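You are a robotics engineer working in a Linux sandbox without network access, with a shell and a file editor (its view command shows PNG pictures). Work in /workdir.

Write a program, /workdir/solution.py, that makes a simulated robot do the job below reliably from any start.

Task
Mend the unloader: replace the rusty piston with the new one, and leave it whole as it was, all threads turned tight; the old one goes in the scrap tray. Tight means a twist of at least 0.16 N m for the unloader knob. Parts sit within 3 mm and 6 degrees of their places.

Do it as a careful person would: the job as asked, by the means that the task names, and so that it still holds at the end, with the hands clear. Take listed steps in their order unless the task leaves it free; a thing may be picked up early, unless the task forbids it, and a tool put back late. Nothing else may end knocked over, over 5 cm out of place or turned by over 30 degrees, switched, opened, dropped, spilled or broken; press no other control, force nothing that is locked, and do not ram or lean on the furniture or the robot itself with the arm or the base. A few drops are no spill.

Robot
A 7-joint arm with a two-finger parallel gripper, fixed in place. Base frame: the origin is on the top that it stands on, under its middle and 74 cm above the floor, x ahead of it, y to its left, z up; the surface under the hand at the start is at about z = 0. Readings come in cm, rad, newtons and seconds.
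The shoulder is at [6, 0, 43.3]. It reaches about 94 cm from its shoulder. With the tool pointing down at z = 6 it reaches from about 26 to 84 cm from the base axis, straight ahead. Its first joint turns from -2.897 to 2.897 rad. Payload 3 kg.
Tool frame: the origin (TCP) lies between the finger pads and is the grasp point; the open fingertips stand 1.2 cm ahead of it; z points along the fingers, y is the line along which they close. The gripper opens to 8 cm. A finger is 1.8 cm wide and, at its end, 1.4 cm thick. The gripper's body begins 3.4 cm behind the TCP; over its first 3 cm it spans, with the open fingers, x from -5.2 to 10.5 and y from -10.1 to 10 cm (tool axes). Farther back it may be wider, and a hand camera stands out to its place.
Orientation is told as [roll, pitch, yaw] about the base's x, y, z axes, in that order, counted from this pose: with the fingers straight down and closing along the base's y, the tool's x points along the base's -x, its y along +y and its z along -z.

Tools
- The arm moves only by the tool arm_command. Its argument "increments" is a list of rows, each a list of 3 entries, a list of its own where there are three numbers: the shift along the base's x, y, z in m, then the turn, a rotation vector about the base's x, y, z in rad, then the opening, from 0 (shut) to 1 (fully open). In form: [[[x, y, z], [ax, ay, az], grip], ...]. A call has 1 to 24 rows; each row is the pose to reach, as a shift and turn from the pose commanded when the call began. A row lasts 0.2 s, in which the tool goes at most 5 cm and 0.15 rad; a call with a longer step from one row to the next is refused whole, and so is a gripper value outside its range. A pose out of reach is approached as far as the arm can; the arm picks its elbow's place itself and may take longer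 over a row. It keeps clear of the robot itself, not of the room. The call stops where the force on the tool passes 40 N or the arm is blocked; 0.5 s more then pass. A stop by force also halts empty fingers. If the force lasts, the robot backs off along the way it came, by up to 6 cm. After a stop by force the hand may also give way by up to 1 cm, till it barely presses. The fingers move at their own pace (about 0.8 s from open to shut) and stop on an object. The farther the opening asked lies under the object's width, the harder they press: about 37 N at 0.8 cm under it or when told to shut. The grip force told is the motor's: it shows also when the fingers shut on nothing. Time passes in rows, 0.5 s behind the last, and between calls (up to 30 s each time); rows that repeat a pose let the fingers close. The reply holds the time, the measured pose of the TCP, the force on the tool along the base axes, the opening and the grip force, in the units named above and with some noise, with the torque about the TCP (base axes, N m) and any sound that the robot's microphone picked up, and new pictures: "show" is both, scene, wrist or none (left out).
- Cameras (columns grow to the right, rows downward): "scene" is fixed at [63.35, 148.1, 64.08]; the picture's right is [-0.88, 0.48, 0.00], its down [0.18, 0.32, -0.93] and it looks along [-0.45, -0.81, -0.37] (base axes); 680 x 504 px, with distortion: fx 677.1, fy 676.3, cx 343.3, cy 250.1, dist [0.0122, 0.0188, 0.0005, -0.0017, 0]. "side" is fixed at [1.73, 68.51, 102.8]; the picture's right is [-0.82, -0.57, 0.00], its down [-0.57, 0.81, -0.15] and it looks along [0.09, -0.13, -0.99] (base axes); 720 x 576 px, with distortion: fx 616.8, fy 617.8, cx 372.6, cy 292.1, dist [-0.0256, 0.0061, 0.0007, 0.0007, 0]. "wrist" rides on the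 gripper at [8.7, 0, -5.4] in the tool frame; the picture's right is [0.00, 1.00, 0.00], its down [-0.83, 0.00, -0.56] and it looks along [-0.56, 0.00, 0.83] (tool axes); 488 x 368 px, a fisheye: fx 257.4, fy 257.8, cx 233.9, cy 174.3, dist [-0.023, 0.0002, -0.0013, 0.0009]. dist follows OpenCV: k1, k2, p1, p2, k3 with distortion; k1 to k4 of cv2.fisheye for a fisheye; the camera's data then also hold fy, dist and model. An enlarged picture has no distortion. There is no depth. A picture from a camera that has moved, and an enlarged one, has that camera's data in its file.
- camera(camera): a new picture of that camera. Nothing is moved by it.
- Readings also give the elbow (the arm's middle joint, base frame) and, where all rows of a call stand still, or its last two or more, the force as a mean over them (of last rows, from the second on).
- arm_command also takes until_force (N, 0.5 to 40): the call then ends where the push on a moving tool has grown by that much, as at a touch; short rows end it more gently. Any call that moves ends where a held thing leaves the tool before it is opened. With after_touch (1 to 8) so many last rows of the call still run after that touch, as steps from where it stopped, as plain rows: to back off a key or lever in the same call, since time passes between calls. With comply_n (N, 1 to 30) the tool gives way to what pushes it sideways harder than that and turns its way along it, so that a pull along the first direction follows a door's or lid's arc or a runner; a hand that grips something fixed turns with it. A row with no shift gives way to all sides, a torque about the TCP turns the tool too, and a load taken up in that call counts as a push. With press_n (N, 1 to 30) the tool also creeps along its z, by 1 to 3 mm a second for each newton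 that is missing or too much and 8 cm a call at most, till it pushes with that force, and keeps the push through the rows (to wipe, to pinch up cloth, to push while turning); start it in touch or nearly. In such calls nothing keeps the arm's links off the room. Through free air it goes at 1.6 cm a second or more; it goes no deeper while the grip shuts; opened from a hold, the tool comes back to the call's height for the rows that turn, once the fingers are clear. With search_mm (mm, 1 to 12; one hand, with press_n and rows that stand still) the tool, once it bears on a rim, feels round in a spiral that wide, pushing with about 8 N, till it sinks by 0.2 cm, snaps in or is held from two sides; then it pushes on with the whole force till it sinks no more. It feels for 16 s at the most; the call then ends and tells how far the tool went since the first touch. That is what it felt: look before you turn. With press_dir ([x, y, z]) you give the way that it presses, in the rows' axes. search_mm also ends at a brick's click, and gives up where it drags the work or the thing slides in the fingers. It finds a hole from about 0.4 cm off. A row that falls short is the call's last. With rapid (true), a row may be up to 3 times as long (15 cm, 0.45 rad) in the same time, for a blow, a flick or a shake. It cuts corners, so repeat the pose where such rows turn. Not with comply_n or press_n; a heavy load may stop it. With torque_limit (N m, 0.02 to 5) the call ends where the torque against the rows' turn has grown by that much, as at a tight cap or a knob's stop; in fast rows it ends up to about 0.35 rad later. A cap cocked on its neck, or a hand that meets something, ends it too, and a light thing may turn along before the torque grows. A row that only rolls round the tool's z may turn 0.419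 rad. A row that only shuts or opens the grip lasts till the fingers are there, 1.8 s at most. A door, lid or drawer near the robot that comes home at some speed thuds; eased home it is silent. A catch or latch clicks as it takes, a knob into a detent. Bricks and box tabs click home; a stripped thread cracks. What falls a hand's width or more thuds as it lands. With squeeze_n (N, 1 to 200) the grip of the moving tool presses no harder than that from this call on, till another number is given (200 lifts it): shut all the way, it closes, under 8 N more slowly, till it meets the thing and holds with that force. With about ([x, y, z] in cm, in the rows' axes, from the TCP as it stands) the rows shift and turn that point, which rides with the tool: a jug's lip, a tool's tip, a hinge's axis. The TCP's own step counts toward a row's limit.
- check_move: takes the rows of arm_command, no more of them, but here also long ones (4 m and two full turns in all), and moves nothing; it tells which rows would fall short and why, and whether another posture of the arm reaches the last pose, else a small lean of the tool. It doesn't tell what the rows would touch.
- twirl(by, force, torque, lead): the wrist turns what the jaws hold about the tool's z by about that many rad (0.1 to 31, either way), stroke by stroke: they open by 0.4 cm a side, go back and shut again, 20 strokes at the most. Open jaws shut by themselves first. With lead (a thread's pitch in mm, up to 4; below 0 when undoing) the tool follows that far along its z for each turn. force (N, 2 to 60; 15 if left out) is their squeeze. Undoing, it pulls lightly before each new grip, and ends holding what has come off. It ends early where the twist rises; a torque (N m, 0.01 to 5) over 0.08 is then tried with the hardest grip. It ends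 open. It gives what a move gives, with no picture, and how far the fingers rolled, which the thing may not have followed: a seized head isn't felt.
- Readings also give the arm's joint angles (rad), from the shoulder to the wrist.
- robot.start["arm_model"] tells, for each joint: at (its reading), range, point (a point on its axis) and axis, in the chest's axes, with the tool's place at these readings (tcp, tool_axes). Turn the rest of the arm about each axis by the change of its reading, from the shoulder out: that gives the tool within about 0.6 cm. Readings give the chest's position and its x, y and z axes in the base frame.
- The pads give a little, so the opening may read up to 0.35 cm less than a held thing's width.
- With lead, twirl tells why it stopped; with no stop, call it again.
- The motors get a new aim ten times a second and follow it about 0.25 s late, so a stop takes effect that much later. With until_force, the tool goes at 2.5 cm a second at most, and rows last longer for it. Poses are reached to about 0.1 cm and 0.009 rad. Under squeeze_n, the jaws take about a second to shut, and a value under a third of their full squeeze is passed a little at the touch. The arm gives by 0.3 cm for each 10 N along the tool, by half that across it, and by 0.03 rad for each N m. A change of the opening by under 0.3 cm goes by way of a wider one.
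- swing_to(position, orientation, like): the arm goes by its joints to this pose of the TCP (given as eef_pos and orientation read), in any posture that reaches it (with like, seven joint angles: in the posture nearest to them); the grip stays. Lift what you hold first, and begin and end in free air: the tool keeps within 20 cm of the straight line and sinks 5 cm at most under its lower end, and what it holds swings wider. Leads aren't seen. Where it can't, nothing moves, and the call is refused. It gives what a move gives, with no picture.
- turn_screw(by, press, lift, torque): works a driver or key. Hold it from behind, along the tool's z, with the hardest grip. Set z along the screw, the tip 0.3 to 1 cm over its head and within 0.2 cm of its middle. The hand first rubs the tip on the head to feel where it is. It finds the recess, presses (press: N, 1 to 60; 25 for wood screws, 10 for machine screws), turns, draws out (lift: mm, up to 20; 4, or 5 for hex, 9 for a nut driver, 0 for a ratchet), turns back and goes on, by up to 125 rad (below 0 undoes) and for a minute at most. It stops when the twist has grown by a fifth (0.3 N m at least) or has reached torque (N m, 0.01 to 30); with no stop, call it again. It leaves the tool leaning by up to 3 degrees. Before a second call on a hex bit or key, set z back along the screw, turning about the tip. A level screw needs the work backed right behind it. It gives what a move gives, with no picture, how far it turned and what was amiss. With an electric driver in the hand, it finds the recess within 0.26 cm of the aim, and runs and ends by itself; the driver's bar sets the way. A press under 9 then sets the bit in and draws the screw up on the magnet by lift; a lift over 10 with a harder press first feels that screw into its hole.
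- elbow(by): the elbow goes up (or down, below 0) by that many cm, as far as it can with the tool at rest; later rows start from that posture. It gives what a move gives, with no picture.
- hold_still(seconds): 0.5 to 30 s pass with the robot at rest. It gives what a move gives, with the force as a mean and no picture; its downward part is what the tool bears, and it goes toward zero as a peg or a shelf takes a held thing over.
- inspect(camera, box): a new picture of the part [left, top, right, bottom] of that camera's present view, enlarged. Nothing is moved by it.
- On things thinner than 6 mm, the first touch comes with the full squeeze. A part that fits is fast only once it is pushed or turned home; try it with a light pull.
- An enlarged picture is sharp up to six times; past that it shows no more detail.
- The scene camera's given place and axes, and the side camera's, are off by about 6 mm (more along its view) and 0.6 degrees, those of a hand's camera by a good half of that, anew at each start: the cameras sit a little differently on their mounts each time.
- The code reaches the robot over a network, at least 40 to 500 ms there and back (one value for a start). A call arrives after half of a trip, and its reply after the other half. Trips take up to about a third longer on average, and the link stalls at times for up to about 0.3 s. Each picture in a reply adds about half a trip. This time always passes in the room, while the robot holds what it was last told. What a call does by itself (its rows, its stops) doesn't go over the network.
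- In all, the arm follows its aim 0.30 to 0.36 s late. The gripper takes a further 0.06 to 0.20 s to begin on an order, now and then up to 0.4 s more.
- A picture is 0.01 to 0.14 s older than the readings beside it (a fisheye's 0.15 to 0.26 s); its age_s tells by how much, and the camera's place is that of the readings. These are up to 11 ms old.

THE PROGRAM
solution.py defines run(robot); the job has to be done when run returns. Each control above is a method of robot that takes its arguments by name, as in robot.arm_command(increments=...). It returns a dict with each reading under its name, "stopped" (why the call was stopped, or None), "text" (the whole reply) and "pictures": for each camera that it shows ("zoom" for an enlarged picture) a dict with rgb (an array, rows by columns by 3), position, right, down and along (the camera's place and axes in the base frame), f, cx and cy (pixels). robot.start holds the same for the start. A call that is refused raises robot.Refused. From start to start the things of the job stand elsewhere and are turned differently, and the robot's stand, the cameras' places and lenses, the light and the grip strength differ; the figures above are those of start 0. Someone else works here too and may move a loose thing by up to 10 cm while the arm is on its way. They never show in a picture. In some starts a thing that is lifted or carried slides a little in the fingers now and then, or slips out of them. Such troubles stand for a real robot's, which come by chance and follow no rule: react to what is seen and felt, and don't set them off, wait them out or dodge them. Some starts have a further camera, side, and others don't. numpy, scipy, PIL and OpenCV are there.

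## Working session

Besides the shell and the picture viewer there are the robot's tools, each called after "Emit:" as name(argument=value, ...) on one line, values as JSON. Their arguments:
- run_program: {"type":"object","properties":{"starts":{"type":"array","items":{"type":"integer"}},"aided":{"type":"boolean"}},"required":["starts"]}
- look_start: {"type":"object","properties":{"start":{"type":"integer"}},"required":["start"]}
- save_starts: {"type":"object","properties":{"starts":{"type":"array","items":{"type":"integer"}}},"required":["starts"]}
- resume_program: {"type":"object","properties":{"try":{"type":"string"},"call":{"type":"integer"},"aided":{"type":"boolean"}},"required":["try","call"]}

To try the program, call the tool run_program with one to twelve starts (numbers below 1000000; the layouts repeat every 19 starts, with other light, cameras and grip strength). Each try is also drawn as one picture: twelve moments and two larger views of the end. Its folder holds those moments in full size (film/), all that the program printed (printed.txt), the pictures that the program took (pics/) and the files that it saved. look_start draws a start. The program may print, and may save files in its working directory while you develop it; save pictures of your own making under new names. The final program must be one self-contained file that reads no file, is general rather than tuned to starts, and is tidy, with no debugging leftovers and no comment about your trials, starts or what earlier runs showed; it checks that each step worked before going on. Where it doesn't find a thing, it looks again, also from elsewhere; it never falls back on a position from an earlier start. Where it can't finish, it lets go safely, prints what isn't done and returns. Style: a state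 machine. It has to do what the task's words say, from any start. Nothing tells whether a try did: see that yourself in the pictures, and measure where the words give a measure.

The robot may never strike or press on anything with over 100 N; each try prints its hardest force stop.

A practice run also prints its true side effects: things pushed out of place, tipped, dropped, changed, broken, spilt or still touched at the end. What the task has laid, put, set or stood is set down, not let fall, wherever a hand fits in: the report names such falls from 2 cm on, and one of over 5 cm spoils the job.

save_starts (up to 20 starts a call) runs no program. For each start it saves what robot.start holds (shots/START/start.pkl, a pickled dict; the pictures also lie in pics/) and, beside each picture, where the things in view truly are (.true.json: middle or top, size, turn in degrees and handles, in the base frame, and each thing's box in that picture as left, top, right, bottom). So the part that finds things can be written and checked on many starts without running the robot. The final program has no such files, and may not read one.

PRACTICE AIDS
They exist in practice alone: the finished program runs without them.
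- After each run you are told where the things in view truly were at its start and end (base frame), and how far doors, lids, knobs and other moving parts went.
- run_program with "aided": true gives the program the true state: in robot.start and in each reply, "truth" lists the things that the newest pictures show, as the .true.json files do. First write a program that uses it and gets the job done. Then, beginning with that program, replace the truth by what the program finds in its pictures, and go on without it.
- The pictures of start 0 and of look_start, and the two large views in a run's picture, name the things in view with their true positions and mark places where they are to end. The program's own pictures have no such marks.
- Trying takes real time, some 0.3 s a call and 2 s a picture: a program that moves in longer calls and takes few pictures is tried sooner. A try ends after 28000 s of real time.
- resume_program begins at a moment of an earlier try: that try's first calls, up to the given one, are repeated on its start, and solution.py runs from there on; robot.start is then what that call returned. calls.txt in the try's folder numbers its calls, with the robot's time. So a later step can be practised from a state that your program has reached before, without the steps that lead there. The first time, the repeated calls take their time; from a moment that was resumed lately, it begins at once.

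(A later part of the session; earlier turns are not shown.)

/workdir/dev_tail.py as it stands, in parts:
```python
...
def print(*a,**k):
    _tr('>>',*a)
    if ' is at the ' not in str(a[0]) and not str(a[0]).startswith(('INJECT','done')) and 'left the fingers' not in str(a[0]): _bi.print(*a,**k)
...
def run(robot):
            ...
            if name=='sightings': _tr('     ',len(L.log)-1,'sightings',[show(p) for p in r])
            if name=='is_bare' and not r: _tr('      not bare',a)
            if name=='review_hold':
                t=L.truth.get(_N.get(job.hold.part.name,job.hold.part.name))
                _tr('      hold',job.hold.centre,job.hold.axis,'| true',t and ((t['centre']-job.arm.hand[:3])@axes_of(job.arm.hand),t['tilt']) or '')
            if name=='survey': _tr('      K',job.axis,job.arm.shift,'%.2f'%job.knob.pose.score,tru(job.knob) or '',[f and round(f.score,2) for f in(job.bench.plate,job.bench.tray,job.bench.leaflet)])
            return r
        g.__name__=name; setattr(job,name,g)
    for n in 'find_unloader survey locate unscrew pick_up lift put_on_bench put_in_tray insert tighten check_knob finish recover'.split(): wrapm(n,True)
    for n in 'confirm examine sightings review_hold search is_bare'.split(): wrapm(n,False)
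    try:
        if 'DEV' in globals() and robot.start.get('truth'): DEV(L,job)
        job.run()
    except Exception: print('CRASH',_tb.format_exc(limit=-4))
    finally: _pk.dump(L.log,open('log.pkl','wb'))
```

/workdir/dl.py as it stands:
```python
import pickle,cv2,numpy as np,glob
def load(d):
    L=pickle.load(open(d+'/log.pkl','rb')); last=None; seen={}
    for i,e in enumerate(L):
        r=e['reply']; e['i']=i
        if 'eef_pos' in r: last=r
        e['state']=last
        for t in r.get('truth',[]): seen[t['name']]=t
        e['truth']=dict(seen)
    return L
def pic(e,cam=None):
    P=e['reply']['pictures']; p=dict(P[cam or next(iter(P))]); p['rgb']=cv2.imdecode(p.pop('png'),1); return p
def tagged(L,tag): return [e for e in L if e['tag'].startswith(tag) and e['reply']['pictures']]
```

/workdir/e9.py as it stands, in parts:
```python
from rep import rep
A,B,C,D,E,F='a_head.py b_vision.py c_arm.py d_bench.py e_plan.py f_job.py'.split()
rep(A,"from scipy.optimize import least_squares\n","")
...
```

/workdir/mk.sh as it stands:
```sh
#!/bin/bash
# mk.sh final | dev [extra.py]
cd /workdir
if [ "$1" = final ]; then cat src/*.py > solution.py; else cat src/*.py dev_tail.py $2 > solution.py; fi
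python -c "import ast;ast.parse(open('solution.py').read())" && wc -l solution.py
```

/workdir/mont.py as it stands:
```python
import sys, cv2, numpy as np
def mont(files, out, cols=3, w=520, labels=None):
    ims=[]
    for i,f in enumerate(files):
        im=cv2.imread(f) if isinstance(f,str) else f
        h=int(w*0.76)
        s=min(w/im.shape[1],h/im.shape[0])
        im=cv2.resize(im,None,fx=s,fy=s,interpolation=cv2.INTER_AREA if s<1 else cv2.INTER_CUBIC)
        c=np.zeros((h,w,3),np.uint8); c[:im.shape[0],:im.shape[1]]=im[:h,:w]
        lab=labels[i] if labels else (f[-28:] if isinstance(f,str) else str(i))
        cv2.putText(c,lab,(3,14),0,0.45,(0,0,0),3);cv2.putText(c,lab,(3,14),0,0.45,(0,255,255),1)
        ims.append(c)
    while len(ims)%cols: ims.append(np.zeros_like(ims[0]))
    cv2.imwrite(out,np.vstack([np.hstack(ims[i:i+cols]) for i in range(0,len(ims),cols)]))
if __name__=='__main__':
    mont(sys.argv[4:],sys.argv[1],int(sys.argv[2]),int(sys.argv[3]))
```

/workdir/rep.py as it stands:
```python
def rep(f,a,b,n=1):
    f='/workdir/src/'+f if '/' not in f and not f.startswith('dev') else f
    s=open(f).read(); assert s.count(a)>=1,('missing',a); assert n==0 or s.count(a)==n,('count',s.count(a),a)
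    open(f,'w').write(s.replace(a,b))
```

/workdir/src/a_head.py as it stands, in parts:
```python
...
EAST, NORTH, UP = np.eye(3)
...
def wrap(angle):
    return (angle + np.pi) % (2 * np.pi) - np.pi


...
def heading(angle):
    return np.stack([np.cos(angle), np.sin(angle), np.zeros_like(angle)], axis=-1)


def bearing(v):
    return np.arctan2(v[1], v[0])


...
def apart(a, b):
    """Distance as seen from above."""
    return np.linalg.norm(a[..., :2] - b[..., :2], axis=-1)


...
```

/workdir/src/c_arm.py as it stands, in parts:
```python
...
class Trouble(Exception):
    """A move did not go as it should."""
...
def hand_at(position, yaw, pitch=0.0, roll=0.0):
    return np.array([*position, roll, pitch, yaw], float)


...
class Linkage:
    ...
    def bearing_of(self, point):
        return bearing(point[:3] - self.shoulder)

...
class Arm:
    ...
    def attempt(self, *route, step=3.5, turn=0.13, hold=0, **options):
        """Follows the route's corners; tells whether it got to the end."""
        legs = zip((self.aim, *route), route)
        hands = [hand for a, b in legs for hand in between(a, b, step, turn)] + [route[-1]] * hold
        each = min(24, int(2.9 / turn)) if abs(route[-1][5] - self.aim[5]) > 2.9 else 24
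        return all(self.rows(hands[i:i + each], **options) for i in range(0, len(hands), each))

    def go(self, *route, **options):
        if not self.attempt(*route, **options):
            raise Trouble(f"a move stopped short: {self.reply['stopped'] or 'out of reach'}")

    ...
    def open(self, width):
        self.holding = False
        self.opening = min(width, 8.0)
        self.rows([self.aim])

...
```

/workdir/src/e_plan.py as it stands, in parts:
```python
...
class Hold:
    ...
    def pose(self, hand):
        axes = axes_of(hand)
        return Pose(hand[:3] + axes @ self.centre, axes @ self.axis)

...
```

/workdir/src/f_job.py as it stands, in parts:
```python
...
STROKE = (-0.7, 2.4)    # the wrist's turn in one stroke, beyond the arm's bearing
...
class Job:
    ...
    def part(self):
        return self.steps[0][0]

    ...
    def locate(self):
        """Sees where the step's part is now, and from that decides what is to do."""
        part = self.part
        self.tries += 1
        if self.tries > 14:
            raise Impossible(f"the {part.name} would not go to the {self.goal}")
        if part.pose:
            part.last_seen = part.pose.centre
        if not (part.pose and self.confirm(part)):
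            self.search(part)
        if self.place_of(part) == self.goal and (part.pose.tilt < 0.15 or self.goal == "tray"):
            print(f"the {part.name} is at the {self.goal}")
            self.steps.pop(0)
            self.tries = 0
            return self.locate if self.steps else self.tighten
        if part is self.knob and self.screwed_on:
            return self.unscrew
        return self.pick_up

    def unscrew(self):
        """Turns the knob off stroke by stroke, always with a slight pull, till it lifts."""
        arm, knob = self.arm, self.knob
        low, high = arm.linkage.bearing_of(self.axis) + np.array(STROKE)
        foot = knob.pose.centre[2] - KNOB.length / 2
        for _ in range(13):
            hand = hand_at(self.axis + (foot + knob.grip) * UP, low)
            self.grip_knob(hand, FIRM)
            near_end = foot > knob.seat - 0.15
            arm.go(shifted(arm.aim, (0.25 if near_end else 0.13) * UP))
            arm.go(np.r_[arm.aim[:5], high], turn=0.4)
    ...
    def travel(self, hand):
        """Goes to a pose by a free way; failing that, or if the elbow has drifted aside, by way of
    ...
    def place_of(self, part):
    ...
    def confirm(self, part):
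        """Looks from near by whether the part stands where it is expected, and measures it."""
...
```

Emit:
run_program(starts=[301,302,303,304,305,306,307,308,309,310,311,312])

```text
start 301: the program ran to its end; ended at 620 s after 426 calls; force stops 0; side effects: none; picture: runs/023_start301/film.png
truly, at the start (base frame, cm): new piston middle [50.0, -14.4, 2.5], turned -82.0 degrees; unloader knob middle [43.1, -20.5, 9.7], turned 135.0 degrees; scrap top [30.1, -10.2, 0.4], turned 132.0 degrees; scrap tray middle [30.1, -10.2, 1.6], turned 132.0 degrees
truly, at the end (base frame, cm): new piston middle [43.2, -20.5, 7.9], turned -85.0 degrees; unloader knob middle [43.1, -20.5, 9.7], turned 20.0 degrees; rusty piston middle [31.8, -12.6, 2.9], turned 124.0 degrees; scrap top [30.1, -10.2, 0.4], turned 132.0 degrees; scrap tray middle [30.1, -10.2, 1.6], turned 132.0 degrees; unloader leaflet middle [18.6, -34.2, 13.3], turned 152.0 degrees; manifold nut middle [62.9, -38.1, 1.0], turned -25.0 degrees; manifold nut middle [58.3, -42.4, 1.0], turned 0.0 degrees; seal housing middle [66.9, -42.1, 0.6], turned -40.0 degrees; water seal middle [62.2, -46.3, 0.5], turned -40.0 degrees; pump manifold middle [59.1, -55.5, 2.6], turned 138.0 degrees; water seal middle [66.3, -50.4, 0.5], turned 3.0 degrees; seal housing middle [71.0, -46.2, 0.6], turned 3.0 degrees
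the new piston is at the bench
the knob is at the bench
put_on_bench: the part left the fingers
the spring is at the bench
the rusty piston is at the tray
the new piston is at the unloader
the spring is at the unloader
insert: the part left the fingers
the knob is at the unloader
the knob took a twist of 0.53 N m
done: the new piston is in, the knob is tight and the rusty piston is in the tray

start 302: the program ran to its end; ended at 533 s after 332 calls; force stops 0; side effects: none; picture: runs/023_start302/film.png
truly, at the start (base frame, cm): new piston middle [52.4, -11.1, 2.5], turned -158.0 degrees; unloader knob middle [57.3, -20.5, 9.7], turned 135.0 degrees; scrap top [63.9, -31.5, 0.4], turned -158.0 degrees
truly, at the end (base frame, cm): new piston middle [57.2, -20.5, 7.9], turned 165.0 degrees; unloader knob middle [57.3, -20.5, 9.7], turned -90.0 degrees; rusty piston middle [64.5, -31.7, 2.9], turned 169.0 degrees; scrap top [63.9, -31.5, 0.4], turned -158.0 degrees; scrap tray middle [63.9, -31.5, 1.6], turned -158.0 degrees; unloader leaflet middle [37.8, -42.2, 13.3], turned 138.0 degrees; manifold nut middle [77.0, -38.1, 1.0], turned -25.0 degrees; manifold nut middle [72.4, -42.4, 1.0], turned 0.0 degrees; seal housing middle [81.0, -42.1, 0.6], turned -40.0 degrees; water seal middle [76.3, -46.3, 0.5], turned -40.0 degrees; pump manifold middle [73.2, -55.5, 2.6], turned 138.0 degrees; water seal middle [80.4, -50.4, 0.5], turned 3.0 degrees; seal housing middle [85.1, -46.2, 0.6], turned 3.0 degrees
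the new piston is at the bench
the knob is at the bench
the spring has slid by 0.2 cm and 0.19 rad in the fingers
the spring is at the bench
the rusty piston is at the tray
the new piston is at the unloader
the spring is at the unloader
the knob is at the unloader
the knob took a twist of 0.62 N m
done: the new piston is in, the knob is tight and the rusty piston is in the tray

start 303: the program ran to its end; ended at 633 s after 433 calls; force stops 0; side effects: none; picture: runs/023_start303/film.png
truly, at the start (base frame, cm): new piston middle [47.1, 35.2, 2.5], turned 135.0 degrees; unloader knob middle [48.8, 43.1, 9.7], turned -135.0 degrees; scrap top [38.5, 30.0, 0.4], turned -138.0 degrees; scrap tray middle [38.5, 30.0, 1.6], turned -138.0 degrees; unloader leaflet middle [64.5, 16.4, 13.3], turned -150.0 degrees
truly, at the end (base frame, cm): new piston middle [48.8, 43.1, 7.9], turned 135.0 degrees; unloader knob middle [48.8, 43.1, 9.7], turned 16.0 degrees; rusty piston middle [38.4, 29.9, 2.9], turned -137.0 degrees; scrap top [38.5, 30.0, 0.4], turned -138.0 degrees; scrap tray middle [38.5, 30.0, 1.6], turned -138.0 degrees; unloader leaflet middle [64.5, 16.4, 13.3], turned -150.0 degrees; manifold nut middle [66.4, 62.8, 1.0], turned 65.0 degrees; manifold nut middle [70.7, 58.3, 1.0], turned 90.0 degrees; seal housing middle [70.4, 66.9, 0.6], turned 50.0 degrees; water seal middle [74.6, 62.1, 0.5], turned 50.0 degrees; pump manifold middle [83.8, 59.0, 2.6], turned -132.0 degrees; water seal middle [78.7, 66.2, 0.5], turned 93.0 degrees; seal housing middle [74.5, 71.0, 0.6], turned 93.0 degrees
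the new piston is at the bench
the knob is at the bench
the spring is at the bench
the rusty piston is at the tray
the new piston is at the unloader
the spring is at the unloader
insert: the part left the fingers
the knob is at the unloader
the knob took a twist of 0.48 N m
done: the new piston is in, the knob is tight and the rusty piston is in the tray

start 304: the program ran to its end; ended at 532 s after 363 calls; force stops 0; side effects: none; picture: runs/023_start304/film.png
truly, at the start (base frame, cm): new piston middle [4.2, 58.8, 2.5], turned -85.0 degrees; unloader knob middle [13.5, 50.2, 9.7], turned -135.0 degrees; scrap top [3.2, 37.1, 0.4], turned -138.0 degrees; unloader leaflet middle [40.2, 25.8, 13.3], turned -135.0 degrees; manifold nut middle [35.4, 65.3, 1.0], turned 90.0 degrees; pump manifold middle [48.5, 66.1, 2.6], turned -132.0 degrees; scrap tray middle [3.2, 37.1, 1.6], turned -138.0 degrees
truly, at the end (base frame, cm): new piston middle [13.5, 50.2, 7.9], turned -85.0 degrees; unloader knob middle [13.5, 50.2, 9.7], turned -16.0 degrees; rusty piston middle [3.0, 37.1, 2.9], turned 156.0 degrees; scrap top [3.2, 37.1, 0.4], turned -138.0 degrees; scrap tray middle [3.2, 37.1, 1.6], turned -138.0 degrees; manifold nut middle [31.1, 69.9, 1.0], turned 65.0 degrees; manifold nut middle [35.4, 65.3, 1.0], turned 90.0 degrees; unloader leaflet middle [40.2, 25.8, 13.3], turned -135.0 degrees; seal housing middle [35.1, 73.9, 0.6], turned 50.0 degrees; water seal middle [39.3, 69.2, 0.5], turned 50.0 degrees; pump manifold middle [48.5, 66.1, 2.6], turned -132.0 degrees; water seal middle [43.4, 73.3, 0.5], turned 93.0 degrees; seal housing middle [39.2, 78.0, 0.6], turned 93.0 degrees
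the new piston is at the bench
the knob is at the bench
the spring is at the bench
the rusty piston is at the tray
the new piston is at the unloader
the spring is at the unloader
the knob is at the unloader
the knob took a twist of 0.48 N m
done: the new piston is in, the knob is tight and the rusty piston is in the tray

start 305: the program ran to its end; ended at 547 s after 356 calls; force stops 0; side effects: none; picture: runs/023_start305/film.png
truly, at the start (base frame, cm): new piston middle [59.4, 12.6, 2.5], turned 71.0 degrees; unloader knob middle [50.0, 26.0, 9.7], turned 180.0 degrees; scrap top [33.5, 24.0, 0.4], turned 177.0 degrees; unloader leaflet middle [41.2, -6.5, 13.3], turned -165.0 degrees; scrap tray middle [33.5, 24.0, 1.6], turned 177.0 degrees
truly, at the end (base frame, cm): new piston middle [50.0, 26.0, 7.9], turned 73.0 degrees; unloader knob middle [50.0, 26.0, 9.7], turned -68.0 degrees; rusty piston middle [33.4, 24.3, 2.9], turned 109.0 degrees; scrap top [33.5, 24.0, 0.4], turned 177.0 degrees; scrap tray middle [33.5, 24.0, 1.6], turned 177.0 degrees; manifold nut middle [76.4, 27.5, 1.0], turned 20.0 degrees; manifold nut middle [76.2, 21.2, 1.0], turned 45.0 degrees; unloader leaflet middle [41.2, -6.5, 13.3], turned -165.0 degrees; seal housing middle [82.1, 27.5, 0.6], turned 5.0 degrees; water seal middle [81.7, 21.2, 0.5], turned 5.0 degrees; pump manifold middle [86.0, 12.5, 2.6], turned -177.0 degrees; water seal middle [87.5, 21.2, 0.5], turned 48.0 degrees; seal housing middle [87.9, 27.5, 0.6], turned 48.0 degrees
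the new piston is at the bench
the knob is at the bench
the spring is at the bench
the rusty piston is at the tray
the new piston is at the unloader
the spring has slid by 0.2 cm and 0.18 rad in the fingers
the spring is at the unloader
the knob is at the unloader
the knob took a twist of 0.46 N m
done: the new piston is in, the knob is tight and the rusty piston is in the tray

start 306: the program ran to its end; ended at 618 s after 387 calls; force stops 0; side effects: none; picture: runs/023_start306/film.png
truly, at the start (base frame, cm): new piston middle [23.1, -55.1, 2.5], turned 62.0 degrees; unloader knob middle [16.0, -45.0, 9.7], turned 90.0 degrees; scrap top [14.0, -28.5, 0.4], turned 87.0 degrees; unloader leaflet middle [-8.4, -44.5, 13.3], turned 78.0 degrees; scrap tray middle [14.0, -28.5, 1.6], turned 87.0 degrees; manifold nut middle [11.2, -71.2, 1.0], turned -45.0 degrees; manifold nut middle [17.5, -71.4, 1.0], turned -70.0 degrees
truly, at the end (base frame, cm): new piston middle [16.0, -45.0, 7.9], turned 43.0 degrees; unloader knob middle [16.0, -45.0, 9.7], turned -137.0 degrees; rusty piston middle [13.8, -28.1, 2.9], turned 25.0 degrees; scrap top [14.0, -28.5, 0.4], turned 87.0 degrees; unloader leaflet middle [-8.4, -44.5, 13.3], turned 78.0 degrees; scrap tray middle [14.0, -28.5, 1.6], turned 87.0 degrees; manifold nut middle [17.5, -71.4, 1.0], turned -70.0 degrees; manifold nut middle [11.2, -71.2, 1.0], turned -45.0 degrees; seal housing middle [17.5, -77.1, 0.6], turned -85.0 degrees; water seal middle [11.2, -76.7, 0.5], turned -85.0 degrees; pump manifold middle [2.5, -81.0, 2.6], turned 93.0 degrees; water seal middle [11.2, -82.5, 0.5], turned -42.0 degrees; seal housing middle [17.5, -82.9, 0.6], turned -42.0 degrees
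the new piston is at the bench
the knob is at the bench
the spring is at the bench
the rusty piston is at the tray
the new piston is at the unloader
insert: the part left the fingers
the spring is at the unloader
the knob is at the unloader
the knob took a twist of 0.41 N m
done: the new piston is in, the knob is tight and the rusty piston is in the tray

start 307: the program ran to its end; ended at 520 s after 338 calls; force stops 0; side effects: none; picture: runs/023_start307/film.png
truly, at the start (base frame, cm): new piston middle [4.0, -61.3, 2.5], turned 158.0 degrees; unloader knob middle [11.0, -45.0, 9.7], turned 90.0 degrees; scrap top [9.0, -28.5, 0.4], turned 87.0 degrees; unloader leaflet middle [-20.1, -44.9, 13.3], turned 94.0 degrees; scrap tray middle [9.0, -28.5, 1.6], turned 87.0 degrees
truly, at the end (base frame, cm): new piston middle [11.0, -45.0, 7.9], turned 157.0 degrees; unloader knob middle [11.0, -45.0, 9.7], turned -125.0 degrees; rusty piston middle [9.3, -28.4, 2.9], turned 90.0 degrees; scrap top [9.0, -28.5, 0.4], turned 87.0 degrees; scrap tray middle [9.0, -28.5, 1.6], turned 87.0 degrees; unloader leaflet middle [-20.1, -44.9, 13.3], turned 94.0 degrees; manifold nut middle [12.5, -71.4, 1.0], turned -70.0 degrees; manifold nut middle [6.2, -71.2, 1.0], turned -45.0 degrees; seal housing middle [12.5, -77.1, 0.6], turned -85.0 degrees; water seal middle [6.2, -76.7, 0.5], turned -85.0 degrees; pump manifold middle [-2.5, -81.0, 2.6], turned 93.0 degrees; water seal middle [6.2, -82.5, 0.5], turned -42.0 degrees; seal housing middle [12.5, -82.9, 0.6], turned -42.0 degrees
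the new piston is at the bench
the knob is at the bench
the spring is at the bench
the rusty piston is at the tray
the new piston is at the unloader
the spring is at the unloader
the knob is at the unloader
the knob took a twist of 0.47 N m
done: the new piston is in, the knob is tight and the rusty piston is in the tray

start 308: the program ran to its end; ended at 535 s after 363 calls; force stops 0; side effects: none; picture: runs/023_start308/film.png
truly, at the start (base frame, cm): new piston middle [39.9, 59.7, 2.5], turned -21.0 degrees; unloader knob middle [41.7, 50.2, 9.7], turned -135.0 degrees; scrap top [31.5, 37.1, 0.4], turned -138.0 degrees; scrap tray middle [31.5, 37.1, 1.6], turned -138.0 degrees; unloader leaflet middle [53.9, 28.2, 13.3], turned -127.0 degrees
truly, at the end (base frame, cm): new piston middle [41.7, 50.2, 7.9], turned -22.0 degrees; unloader knob middle [41.7, 50.2, 9.7], turned 25.0 degrees; rusty piston middle [31.5, 36.5, 2.9], turned 157.0 degrees; scrap top [31.5, 37.1, 0.4], turned -138.0 degrees; scrap tray middle [31.5, 37.1, 1.6], turned -138.0 degrees; unloader leaflet middle [53.9, 28.2, 13.3], turned -127.0 degrees; manifold nut middle [59.3, 69.9, 1.0], turned 65.0 degrees; manifold nut middle [63.7, 65.3, 1.0], turned 90.0 degrees; seal housing middle [63.4, 73.9, 0.6], turned 50.0 degrees; water seal middle [67.5, 69.2, 0.5], turned 50.0 degrees; pump manifold middle [76.7, 66.1, 2.6], turned -132.0 degrees; water seal middle [71.6, 73.3, 0.5], turned 93.0 degrees; seal housing middle [67.5, 78.1, 0.6], turned 93.0 degrees
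the new piston is at the bench
the knob is at the bench
lift: the part left the fingers
the spring is at the bench
the rusty piston is at the tray
the new piston is at the unloader
the spring is at the unloader
the knob has slid by 0.5 cm and 0.22 rad in the fingers
the knob is at the unloader
the knob took a twist of 0.44 N m
done: the new piston is in, the knob is tight and the rusty piston is in the tray

start 309: the program ran to its end; ended at 498 s after 324 calls; force stops 0; side effects: none; picture: runs/023_start309/film.png
truly, at the start (base frame, cm): new piston middle [71.5, -13.8, 2.5], turned -49.0 degrees; unloader knob middle [57.3, -20.5, 9.7], turned 135.0 degrees; scrap top [44.2, -10.2, 0.4], turned 132.0 degrees; unloader leaflet middle [39.6, -49.0, 13.3], turned 131.0 degrees; scrap tray middle [44.2, -10.2, 1.6], turned 132.0 degrees
truly, at the end (base frame, cm): new piston middle [57.3, -20.5, 7.9], turned -49.0 degrees; unloader knob middle [57.3, -20.5, 9.7], turned -103.0 degrees; rusty piston middle [44.5, -9.8, 2.9], turned 74.0 degrees; scrap top [44.2, -10.2, 0.4], turned 132.0 degrees; scrap tray middle [44.2, -10.2, 1.6], turned 132.0 degrees; manifold nut middle [77.0, -38.1, 1.0], turned -25.0 degrees; manifold nut middle [72.4, -42.4, 1.0], turned 0.0 degrees; unloader leaflet middle [39.6, -49.0, 13.3], turned 131.0 degrees; seal housing middle [81.1, -42.1, 0.6], turned -40.0 degrees; water seal middle [76.3, -46.3, 0.5], turned -40.0 degrees; pump manifold middle [73.2, -55.5, 2.6], turned 138.0 degrees; water seal middle [80.4, -50.4, 0.5], turned 3.0 degrees; seal housing middle [85.2, -46.2, 0.6], turned 3.0 degrees
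the new piston is at the bench
the knob is at the bench
the spring is at the bench
the rusty piston is at the tray
the new piston is at the unloader
the spring is at the unloader
the knob is at the unloader
the knob took a twist of 0.43 N m
done: the new piston is in, the knob is tight and the rusty piston is in the tray

start 310: the program ran to its end; ended at 584 s after 370 calls; force stops 0; side effects: none; picture: runs/023_start310/film.png
truly, at the start (base frame, cm): new piston middle [57.0, -27.6, 2.5], turned 100.0 degrees; unloader knob middle [53.7, -16.9, 9.7], turned 135.0 degrees; scrap top [40.7, -6.7, 0.4], turned 132.0 degrees; unloader leaflet middle [33.2, -29.8, 13.3], turned 150.0 degrees; scrap tray middle [40.7, -6.7, 1.6], turned 132.0 degrees
truly, at the end (base frame, cm): new piston middle [53.7, -17.0, 7.9], turned 149.0 degrees; unloader knob middle [53.7, -16.9, 9.7], turned -47.0 degrees; rusty piston middle [40.8, -6.5, 2.9], turned 62.0 degrees; scrap top [40.7, -6.7, 0.4], turned 132.0 degrees; scrap tray middle [40.7, -6.7, 1.6], turned 132.0 degrees; unloader leaflet middle [33.2, -29.8, 13.3], turned 150.0 degrees; manifold nut middle [73.5, -34.5, 1.0], turned -25.0 degrees; manifold nut middle [68.9, -38.9, 1.0], turned 0.0 degrees; seal housing middle [77.5, -38.6, 0.6], turned -40.0 degrees; water seal middle [72.8, -42.8, 0.5], turned -40.0 degrees; pump manifold middle [69.7, -51.9, 2.6], turned 138.0 degrees; seal housing middle [81.6, -42.7, 0.6], turned 3.0 degrees; water seal middle [76.9, -46.9, 0.5], turned 3.0 degrees
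the new piston is at the bench
the knob is at the bench
the spring is at the bench
the rusty piston is at the tray
the new piston is at the unloader
the spring is at the unloader
the knob is at the unloader
the knob took a twist of 0.40 N m
done: the new piston is in, the knob is tight and the rusty piston is in the tray

start 311: the program ran to its end; ended at 840 s after 474 calls; force stops 0; side effects: none; picture: runs/023_start311/film.png
truly, at the start (base frame, cm): new piston middle [40.5, 66.7, 2.5], turned 165.0 degrees; unloader knob middle [41.7, 50.2, 9.7], turned -135.0 degrees; scrap top [31.5, 37.1, 0.4], turned -138.0 degrees; scrap tray middle [31.5, 37.1, 1.6], turned -138.0 degrees
truly, at the end (base frame, cm): new piston middle [41.7, 50.2, 7.9], turned -75.0 degrees; unloader knob middle [41.7, 50.2, 9.7], turned 10.0 degrees; rusty piston middle [31.3, 37.4, 2.9], turned 167.0 degrees; scrap top [31.5, 37.1, 0.4], turned -138.0 degrees; scrap tray middle [31.5, 37.1, 1.6], turned -138.0 degrees; manifold nut middle [59.3, 69.9, 1.0], turned 65.0 degrees; manifold nut middle [63.6, 65.3, 1.0], turned 90.0 degrees; unloader leaflet middle [69.3, 29.9, 13.3], turned -121.0 degrees; seal housing middle [63.4, 74.0, 0.6], turned 50.0 degrees; water seal middle [67.5, 69.2, 0.5], turned 50.0 degrees; pump manifold middle [76.7, 66.1, 2.6], turned -132.0 degrees; water seal middle [71.6, 73.3, 0.5], turned 93.0 degrees; seal housing middle [67.5, 78.1, 0.6], turned 93.0 degrees
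the new piston is at the bench
the knob is at the bench
put_on_bench: the part left the fingers
the spring is at the bench
the rusty piston is at the tray
insert: the part left the fingers
the new piston is at the unloader
the spring is at the unloader
the knob is at the unloader
the knob took a twist of 0.71 N m
done: the new piston is in, the knob is tight and the rusty piston is in the tray

start 312: the program ran to its end; ended at 531 s after 338 calls; force stops 0; side effects: none; picture: runs/023_start312/film.png
truly, at the start (base frame, cm): new piston middle [75.2, 21.6, 2.5], turned 90.0 degrees; unloader knob middle [60.0, 11.0, 9.7], turned 180.0 degrees; scrap top [43.5, 9.0, 0.4], turned 177.0 degrees; scrap tray middle [43.5, 9.0, 1.6], turned 177.0 degrees; unloader leaflet middle [46.6, -20.8, 13.3], turned -170.0 degrees
truly, at the end (base frame, cm): new piston middle [60.0, 11.0, 7.9], turned 89.0 degrees; unloader knob middle [60.0, 11.0, 9.7], turned -51.0 degrees; rusty piston middle [42.9, 8.6, 2.9], turned -179.0 degrees; scrap top [43.5, 9.0, 0.4], turned 177.0 degrees; scrap tray middle [43.5, 9.0, 1.6], turned 177.0 degrees; manifold nut middle [86.4, 12.5, 1.0], turned 20.0 degrees; manifold nut middle [86.2, 6.2, 1.0], turned 45.0 degrees; unloader leaflet middle [46.6, -20.8, 13.3], turned -170.0 degrees; seal housing middle [92.1, 12.5, 0.6], turned 5.0 degrees; water seal middle [91.7, 6.2, 0.5], turned 5.0 degrees; pump manifold middle [96.0, -2.5, 2.6], turned -177.0 degrees; water seal middle [97.5, 6.2, 0.5], turned 48.0 degrees; seal housing middle [97.9, 12.5, 0.6], turned 48.0 degrees
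the new piston is at the bench
the knob is at the bench
the spring is at the bench
the rusty piston is at the tray
the new piston is at the unloader
the spring is at the unloader
the knob is at the unloader
the knob took a twist of 0.42 N m
done: the new piston is in, the knob is tight and the rusty piston is in the tray
```

View /workdir/runs/023_start301/film.png

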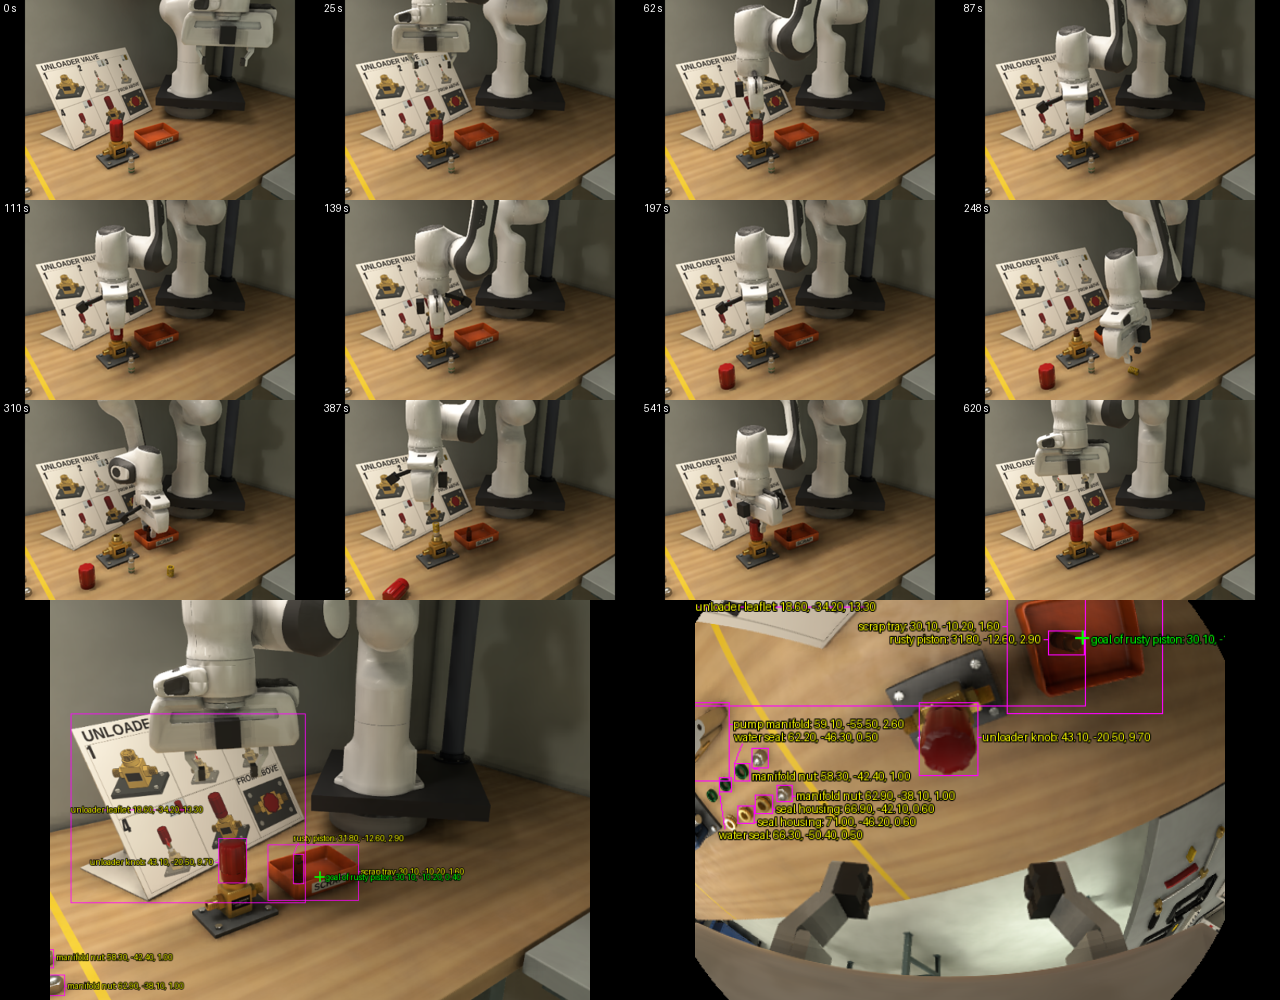

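```bash
cd /workdir; cp solution.py solution_023.py; ls runs/023_start301 runs/023_start301/film; ls runs/023_start301/pics | wc -l; ls runs/023_start301/pics | tail -8; grep -n -i -E 'thud|crack|click' runs/023_*/calls.txt | head -20; head -5 runs/023_start301/calls.txt; cat pl.py
```

```text
runs/023_start301:
calls.txt
film
film.png
pics
printed.txt
solution.py

runs/023_start301/film:
00_0s.png
01_25s.png
02_62s.png
03_87s.png
04_111s.png
05_139s.png
06_197s.png
07_248s.png
08_310s.png
09_387s.png
10_541s.png
11_620s.png
160
346_zoom.json
346_zoom.png
348_zoom.json
348_zoom.png
357_zoom.json
357_zoom.png
473_zoom.json
473_zoom.png
1 1.2 s arm_command
2 2.5 s arm_command
3 5.4 s arm_command
4 5.5 s camera
5 6.9 s swing_to
from dv import *
import json
def rawpic(f):
    d=json.load(open(f[:-4]+'.json')); d={k:(np.array(v) if isinstance(v,list) else v) for k,v in d.items()}
    d['rgb']=cv2.imread(f)[...,::-1].copy(); return d
def toolof(d):
    # camera axes in the tool frame
    C=np.array([[0,1,0],[-0.83,0,-0.56],[-0.56,0,0.83]]); C=unit(C)
    return np.array([d['right'],d['down'],d['along']]).T@C
def RP(f,cast=np.zeros(3),shift=np.zeros(3)):
    d=rawpic(f); p=Picture(d,toolof(d)).correct(shift,cast); p.rgb=d['rgb']; return p
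```

```bash
cd /workdir && python - <<'E'
import glob,cv2,numpy as np
ims=[]
for d in sorted(glob.glob('runs/023*')):
    z=sorted(glob.glob(d+'/pics/*_zoom.png'))
    # last zoom = check_knob; the ones before = knob seated, knob in hand over the spring
    row=[cv2.resize(cv2.imread(f),(150,150)) for f in z[-4:]]
    im=np.hstack(row); cv2.putText(im,d[-3:],(3,16),0,0.6,(255,255,255),2); ims.append(im)
cv2.imwrite('v/end023.png',np.vstack([np.hstack(ims[i:i+2]) for i in range(0,12,2)]))
E
```

```text
(no output)
```

View /workdir/v/end023.png

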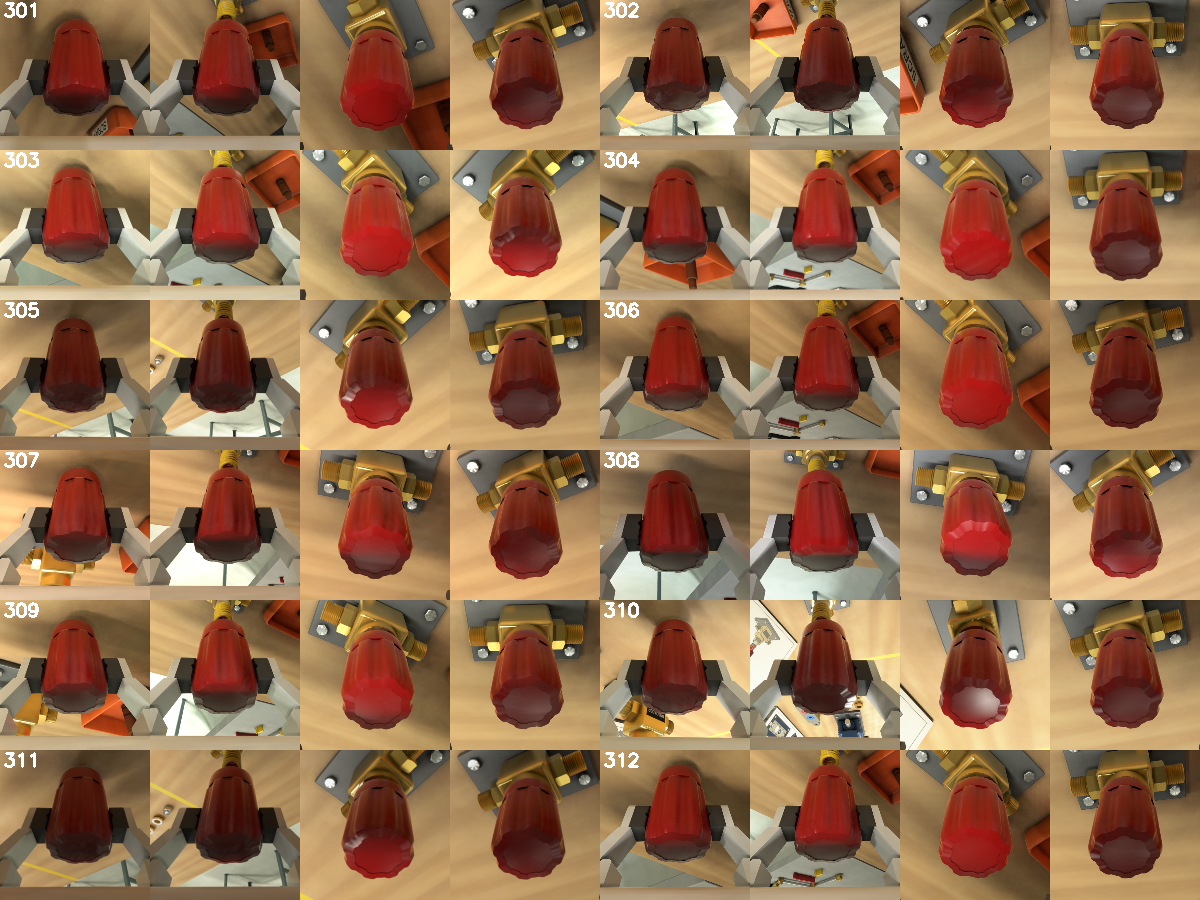

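```bash
cd /workdir && cat > t51.py <<'E'
from dv import *
for d in sorted(glob.glob('runs/022*')):
    L=pickle.load(open(d+'/log.pkl','rb'))
    T=[e for e in L if e['tag'].startswith('tighten') and 'torque' in e['reply']]
    k=max(i for i,e in enumerate(T) if e['args'].get('squeeze_n')==200)
    s=max(i for i,e in enumerate(T) if 'torque_limit' in e['args'])
    y0=T[k]['reply']['orientation'][2]
    print(d[-3:],'stop',T[s]['reply']['torque'][2],'|',' '.join('%.3f:%.2f'%(wrap(y0-e['reply']['orientation'][2]),e['reply']['torque'][2]) if e['name']=='arm_command' else '(%.2f)'%e['reply']['torque'][2] for e in T[k:-2][-14:]), len(T[k:]))
E
python t51.py; grep -l -i -E 'crack|strip' runs/*/printed.txt runs/*/trace.txt 2>/dev/null | head
```

```text
201 stop -0.09 | 0.276:0.34 0.285:0.29 0.293:0.24 0.307:0.30 0.316:0.24 0.330:0.29 0.342:0.31 0.351:0.26 0.368:0.32 0.377:0.27 0.383:0.68 (0.57) (0.55) (0.44) 37
202 stop 0.0 | 0.042:0.28 0.053:0.27 0.070:0.31 0.077:0.25 0.088:0.27 0.100:0.27 0.112:0.29 0.125:0.31 0.142:0.32 0.149:0.28 0.152:0.39 (0.44) (0.42) (0.48) 18
203 stop 0.05 | 0.000:-0.03 0.032:0.29 0.040:0.30 0.058:0.29 0.067:0.29 0.077:0.30 0.087:0.41 (0.39) (0.43) (0.37) 12
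204 stop -0.15 | 0.192:0.18 0.204:0.17 0.211:0.26 0.220:0.28 0.230:0.23 0.247:0.34 0.253:0.42 (0.37) (0.38) (0.34) 0.256:0.45 (0.46) (0.38) (0.46) 30
205 stop -0.08 | 0.281:0.23 0.291:0.29 0.305:0.31 0.312:0.26 0.328:0.32 0.342:0.29 0.344:0.39 (0.39) (0.34) (0.32) 0.358:0.46 (0.42) (0.38) (0.34) 38
206 stop 0.01 | 0.244:0.28 0.260:0.33 0.270:0.30 0.279:0.30 0.296:0.29 0.305:0.28 0.316:0.30 0.333:0.29 0.342:0.33 0.349:0.27 0.358:0.56 (0.51) (0.50) (0.44) 35
207 stop -0.11 | 0.117:0.29 0.126:0.29 0.145:0.29 0.154:0.31 0.163:0.31 0.182:0.24 0.193:0.33 0.203:0.29 0.211:0.30 0.227:0.35 0.231:0.57 (0.49) (0.52) (0.38) 24
208 stop -0.12 | 0.283:0.27 0.293:0.30 0.307:0.32 0.318:0.29 0.333:0.32 0.342:0.27 0.352:0.24 0.371:0.32 0.379:0.28 0.386:0.32 0.394:0.54 (0.56) (0.51) (0.52) 38
209 stop -0.07 | 0.281:0.27 0.301:0.30 0.311:0.29 0.320:0.29 0.334:0.30 0.344:0.26 0.358:0.29 0.367:0.30 0.381:0.31 0.391:0.28 0.395:0.46 (0.52) (0.43) (0.57) 36
210 stop -0.12 | 0.274:0.31 0.283:0.29 0.300:0.29 0.309:0.33 0.318:0.26 0.337:0.26 0.346:0.28 0.354:0.26 0.372:0.33 0.380:0.30 0.380:0.51 (0.47) (0.45) (0.52) 37
211 stop -0.07 | 0.117:0.27 0.126:0.25 0.140:0.27 0.152:0.31 0.161:0.26 0.178:0.28 0.185:0.26 0.202:0.29 0.211:0.24 0.224:0.25 0.229:0.45 (0.43) (0.40) (0.39) 24
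212 stop -0.12 | 0.111:0.30 0.122:0.26 0.136:0.34 0.144:0.28 0.162:0.31 0.171:0.32 0.187:0.32 0.195:0.29 0.204:0.28 0.223:0.30 0.226:0.43 (0.45) (0.42) (0.33) 24
```

```bash
cd /workdir && tail -14 runs/023_start302/calls.txt; cat > solution.py <<'E'
import numpy as np
def run(robot):
    r=robot.start
    print(r['eef_pos'],r['grip_width'],r['torque'])
    for i in range(16):
        r=robot.arm_command(increments=[[[0,0,0],[0,0,-0.012],0.0]]*3)
        print(i,r['orientation'][2],r['torque'][2],[l for l in r['text'].split('\n') if l.startswith('heard')])
E
```

```text
319 515.0 s arm_command
320 516.4 s arm_command
321 517.8 s arm_command
322 519.2 s arm_command
323 520.7 s arm_command
324 522.1 s arm_command
325 523.5 s arm_command
326 524.7 s hold_still
327 525.9 s hold_still
328 527.0 s hold_still
329 528.5 s arm_command
330 530.5 s arm_command
331 530.7 s inspect
332 532.7 s arm_command
```

Emit:
resume_program(try="023_start302", call=328)

```text
start 302: the program ran to its end; ended at 550 s after 16 calls; force stops 0; side effects: ul knob is still touched; picture: runs/024_start302/film.png
truly, at the start (base frame, cm): new piston middle [52.4, -11.1, 2.5], turned -158.0 degrees; unloader knob middle [57.3, -20.5, 9.7], turned 135.0 degrees; scrap top [63.9, -31.5, 0.4], turned -158.0 degrees
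truly, at the end (base frame, cm): new piston middle [57.2, -20.5, 7.9], turned 165.0 degrees; unloader knob middle [57.3, -20.5, 9.7], turned -90.0 degrees; rusty piston middle [64.5, -31.7, 2.9], turned 169.0 degrees; scrap top [63.9, -31.5, 0.4], turned -158.0 degrees; scrap tray middle [63.9, -31.5, 1.6], turned -158.0 degrees; manifold nut middle [77.0, -38.1, 1.0], turned -25.0 degrees; manifold nut middle [72.4, -42.4, 1.0], turned 0.0 degrees; unloader leaflet middle [37.8, -42.2, 13.3], turned 138.0 degrees; seal housing middle [81.0, -42.1, 0.6], turned -40.0 degrees; water seal middle [76.3, -46.3, 0.5], turned -40.0 degrees; water seal middle [80.4, -50.4, 0.5], turned 3.0 degrees; seal housing middle [85.1, -46.2, 0.6], turned 3.0 degrees; pump manifold middle [73.2, -55.5, 2.6], turned 138.0 degrees; water seal middle [84.5, -54.5, 0.5], turned -28.0 degrees; seal housing middle [89.2, -50.3, 0.6], turned -28.0 degrees
[57.37, -20.43, 11.07] 3.93 [-0.01, -0.02, 0.49]
0 0.77 1.06 []
1 0.758 1.07 []
2 0.747 1.13 []
3 0.737 1.09 []
4 0.724 1.07 []
5 0.714 1.06 []
6 0.703 1.09 []
7 0.683 1.02 []
8 0.674 1.03 []
9 0.658 0.97 []
10 0.648 0.99 []
11 0.632 0.91 []
12 0.623 0.92 []
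13 0.604 0.88 []
14 0.595 0.87 []
15 0.585 0.87 []
```

```bash
cd /workdir && python - <<'E'
from rep import rep
rep('f_job.py',"""            return self.unscrew
        return self.pick_up
""","""            return self.unscrew
        mishap = part is self.knob and self.goal == "unloader" and self.tries > 1
        if mishap and apart(part.pose.centre, self.axis) > 3:
            return self.check_spring
        return self.pick_up

    def check_spring(self):
        \"\"\"After a mishap with the knob, looks whether the spring has stayed on the piston.\"\"\"
        if self.confirm(self.spring) and self.place_of(self.spring) == "unloader":
            return self.pick_up
        self.steps.insert(0, (self.spring, "unloader"))
        return self.locate
""")
rep('dev_tail.py',"survey locate unscrew","survey locate check_spring unscrew")
E
cat > x3.py <<'E'
def DEV(L,job):
    rng=np.random.default_rng(int(L.start['pictures']['wrist']['rgb'].astype(np.int64).sum())%100000)
    st={'n':0}; old=job.insert
    def insert():
        if job.hold.part is job.knob and st['n']==0:
            st['n']=1; arm=job.arm; mode=int(rng.integers(0,3)); d=heading(rng.uniform(0,6.28))
            y=np.clip(arm.aim[5],*(arm.linkage.bearing_of(job.axis)+np.array(STROKE)))
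            if mode<2:
                job.travel(hand_at(job.axis+5*d+17*UP,y))
                arm.go(hand_at(job.axis+4*d+(11.3+4.3)*UP,y))
                arm.attempt(hand_at(job.axis-2*d+(11.3+4.3)*UP,y),step=1.5,until_force=15)
                job.travel(hand_at(job.axis+9*heading(bearing(d)+1.5)+12*UP,y))
            else:
                job.travel(hand_at(job.axis+2.0*d+19*UP,y))
            print('TEST mode',mode)
            arm.open(5.0); raise Trouble('test drop')
        return old()
    insert.__name__='insert'; job.insert=insert
E
./mk.sh dev x3.py; awk 'length>100{print FILENAME": "FNR": "length": "$0}' src/*.py
```

```text
1775 solution.py
```

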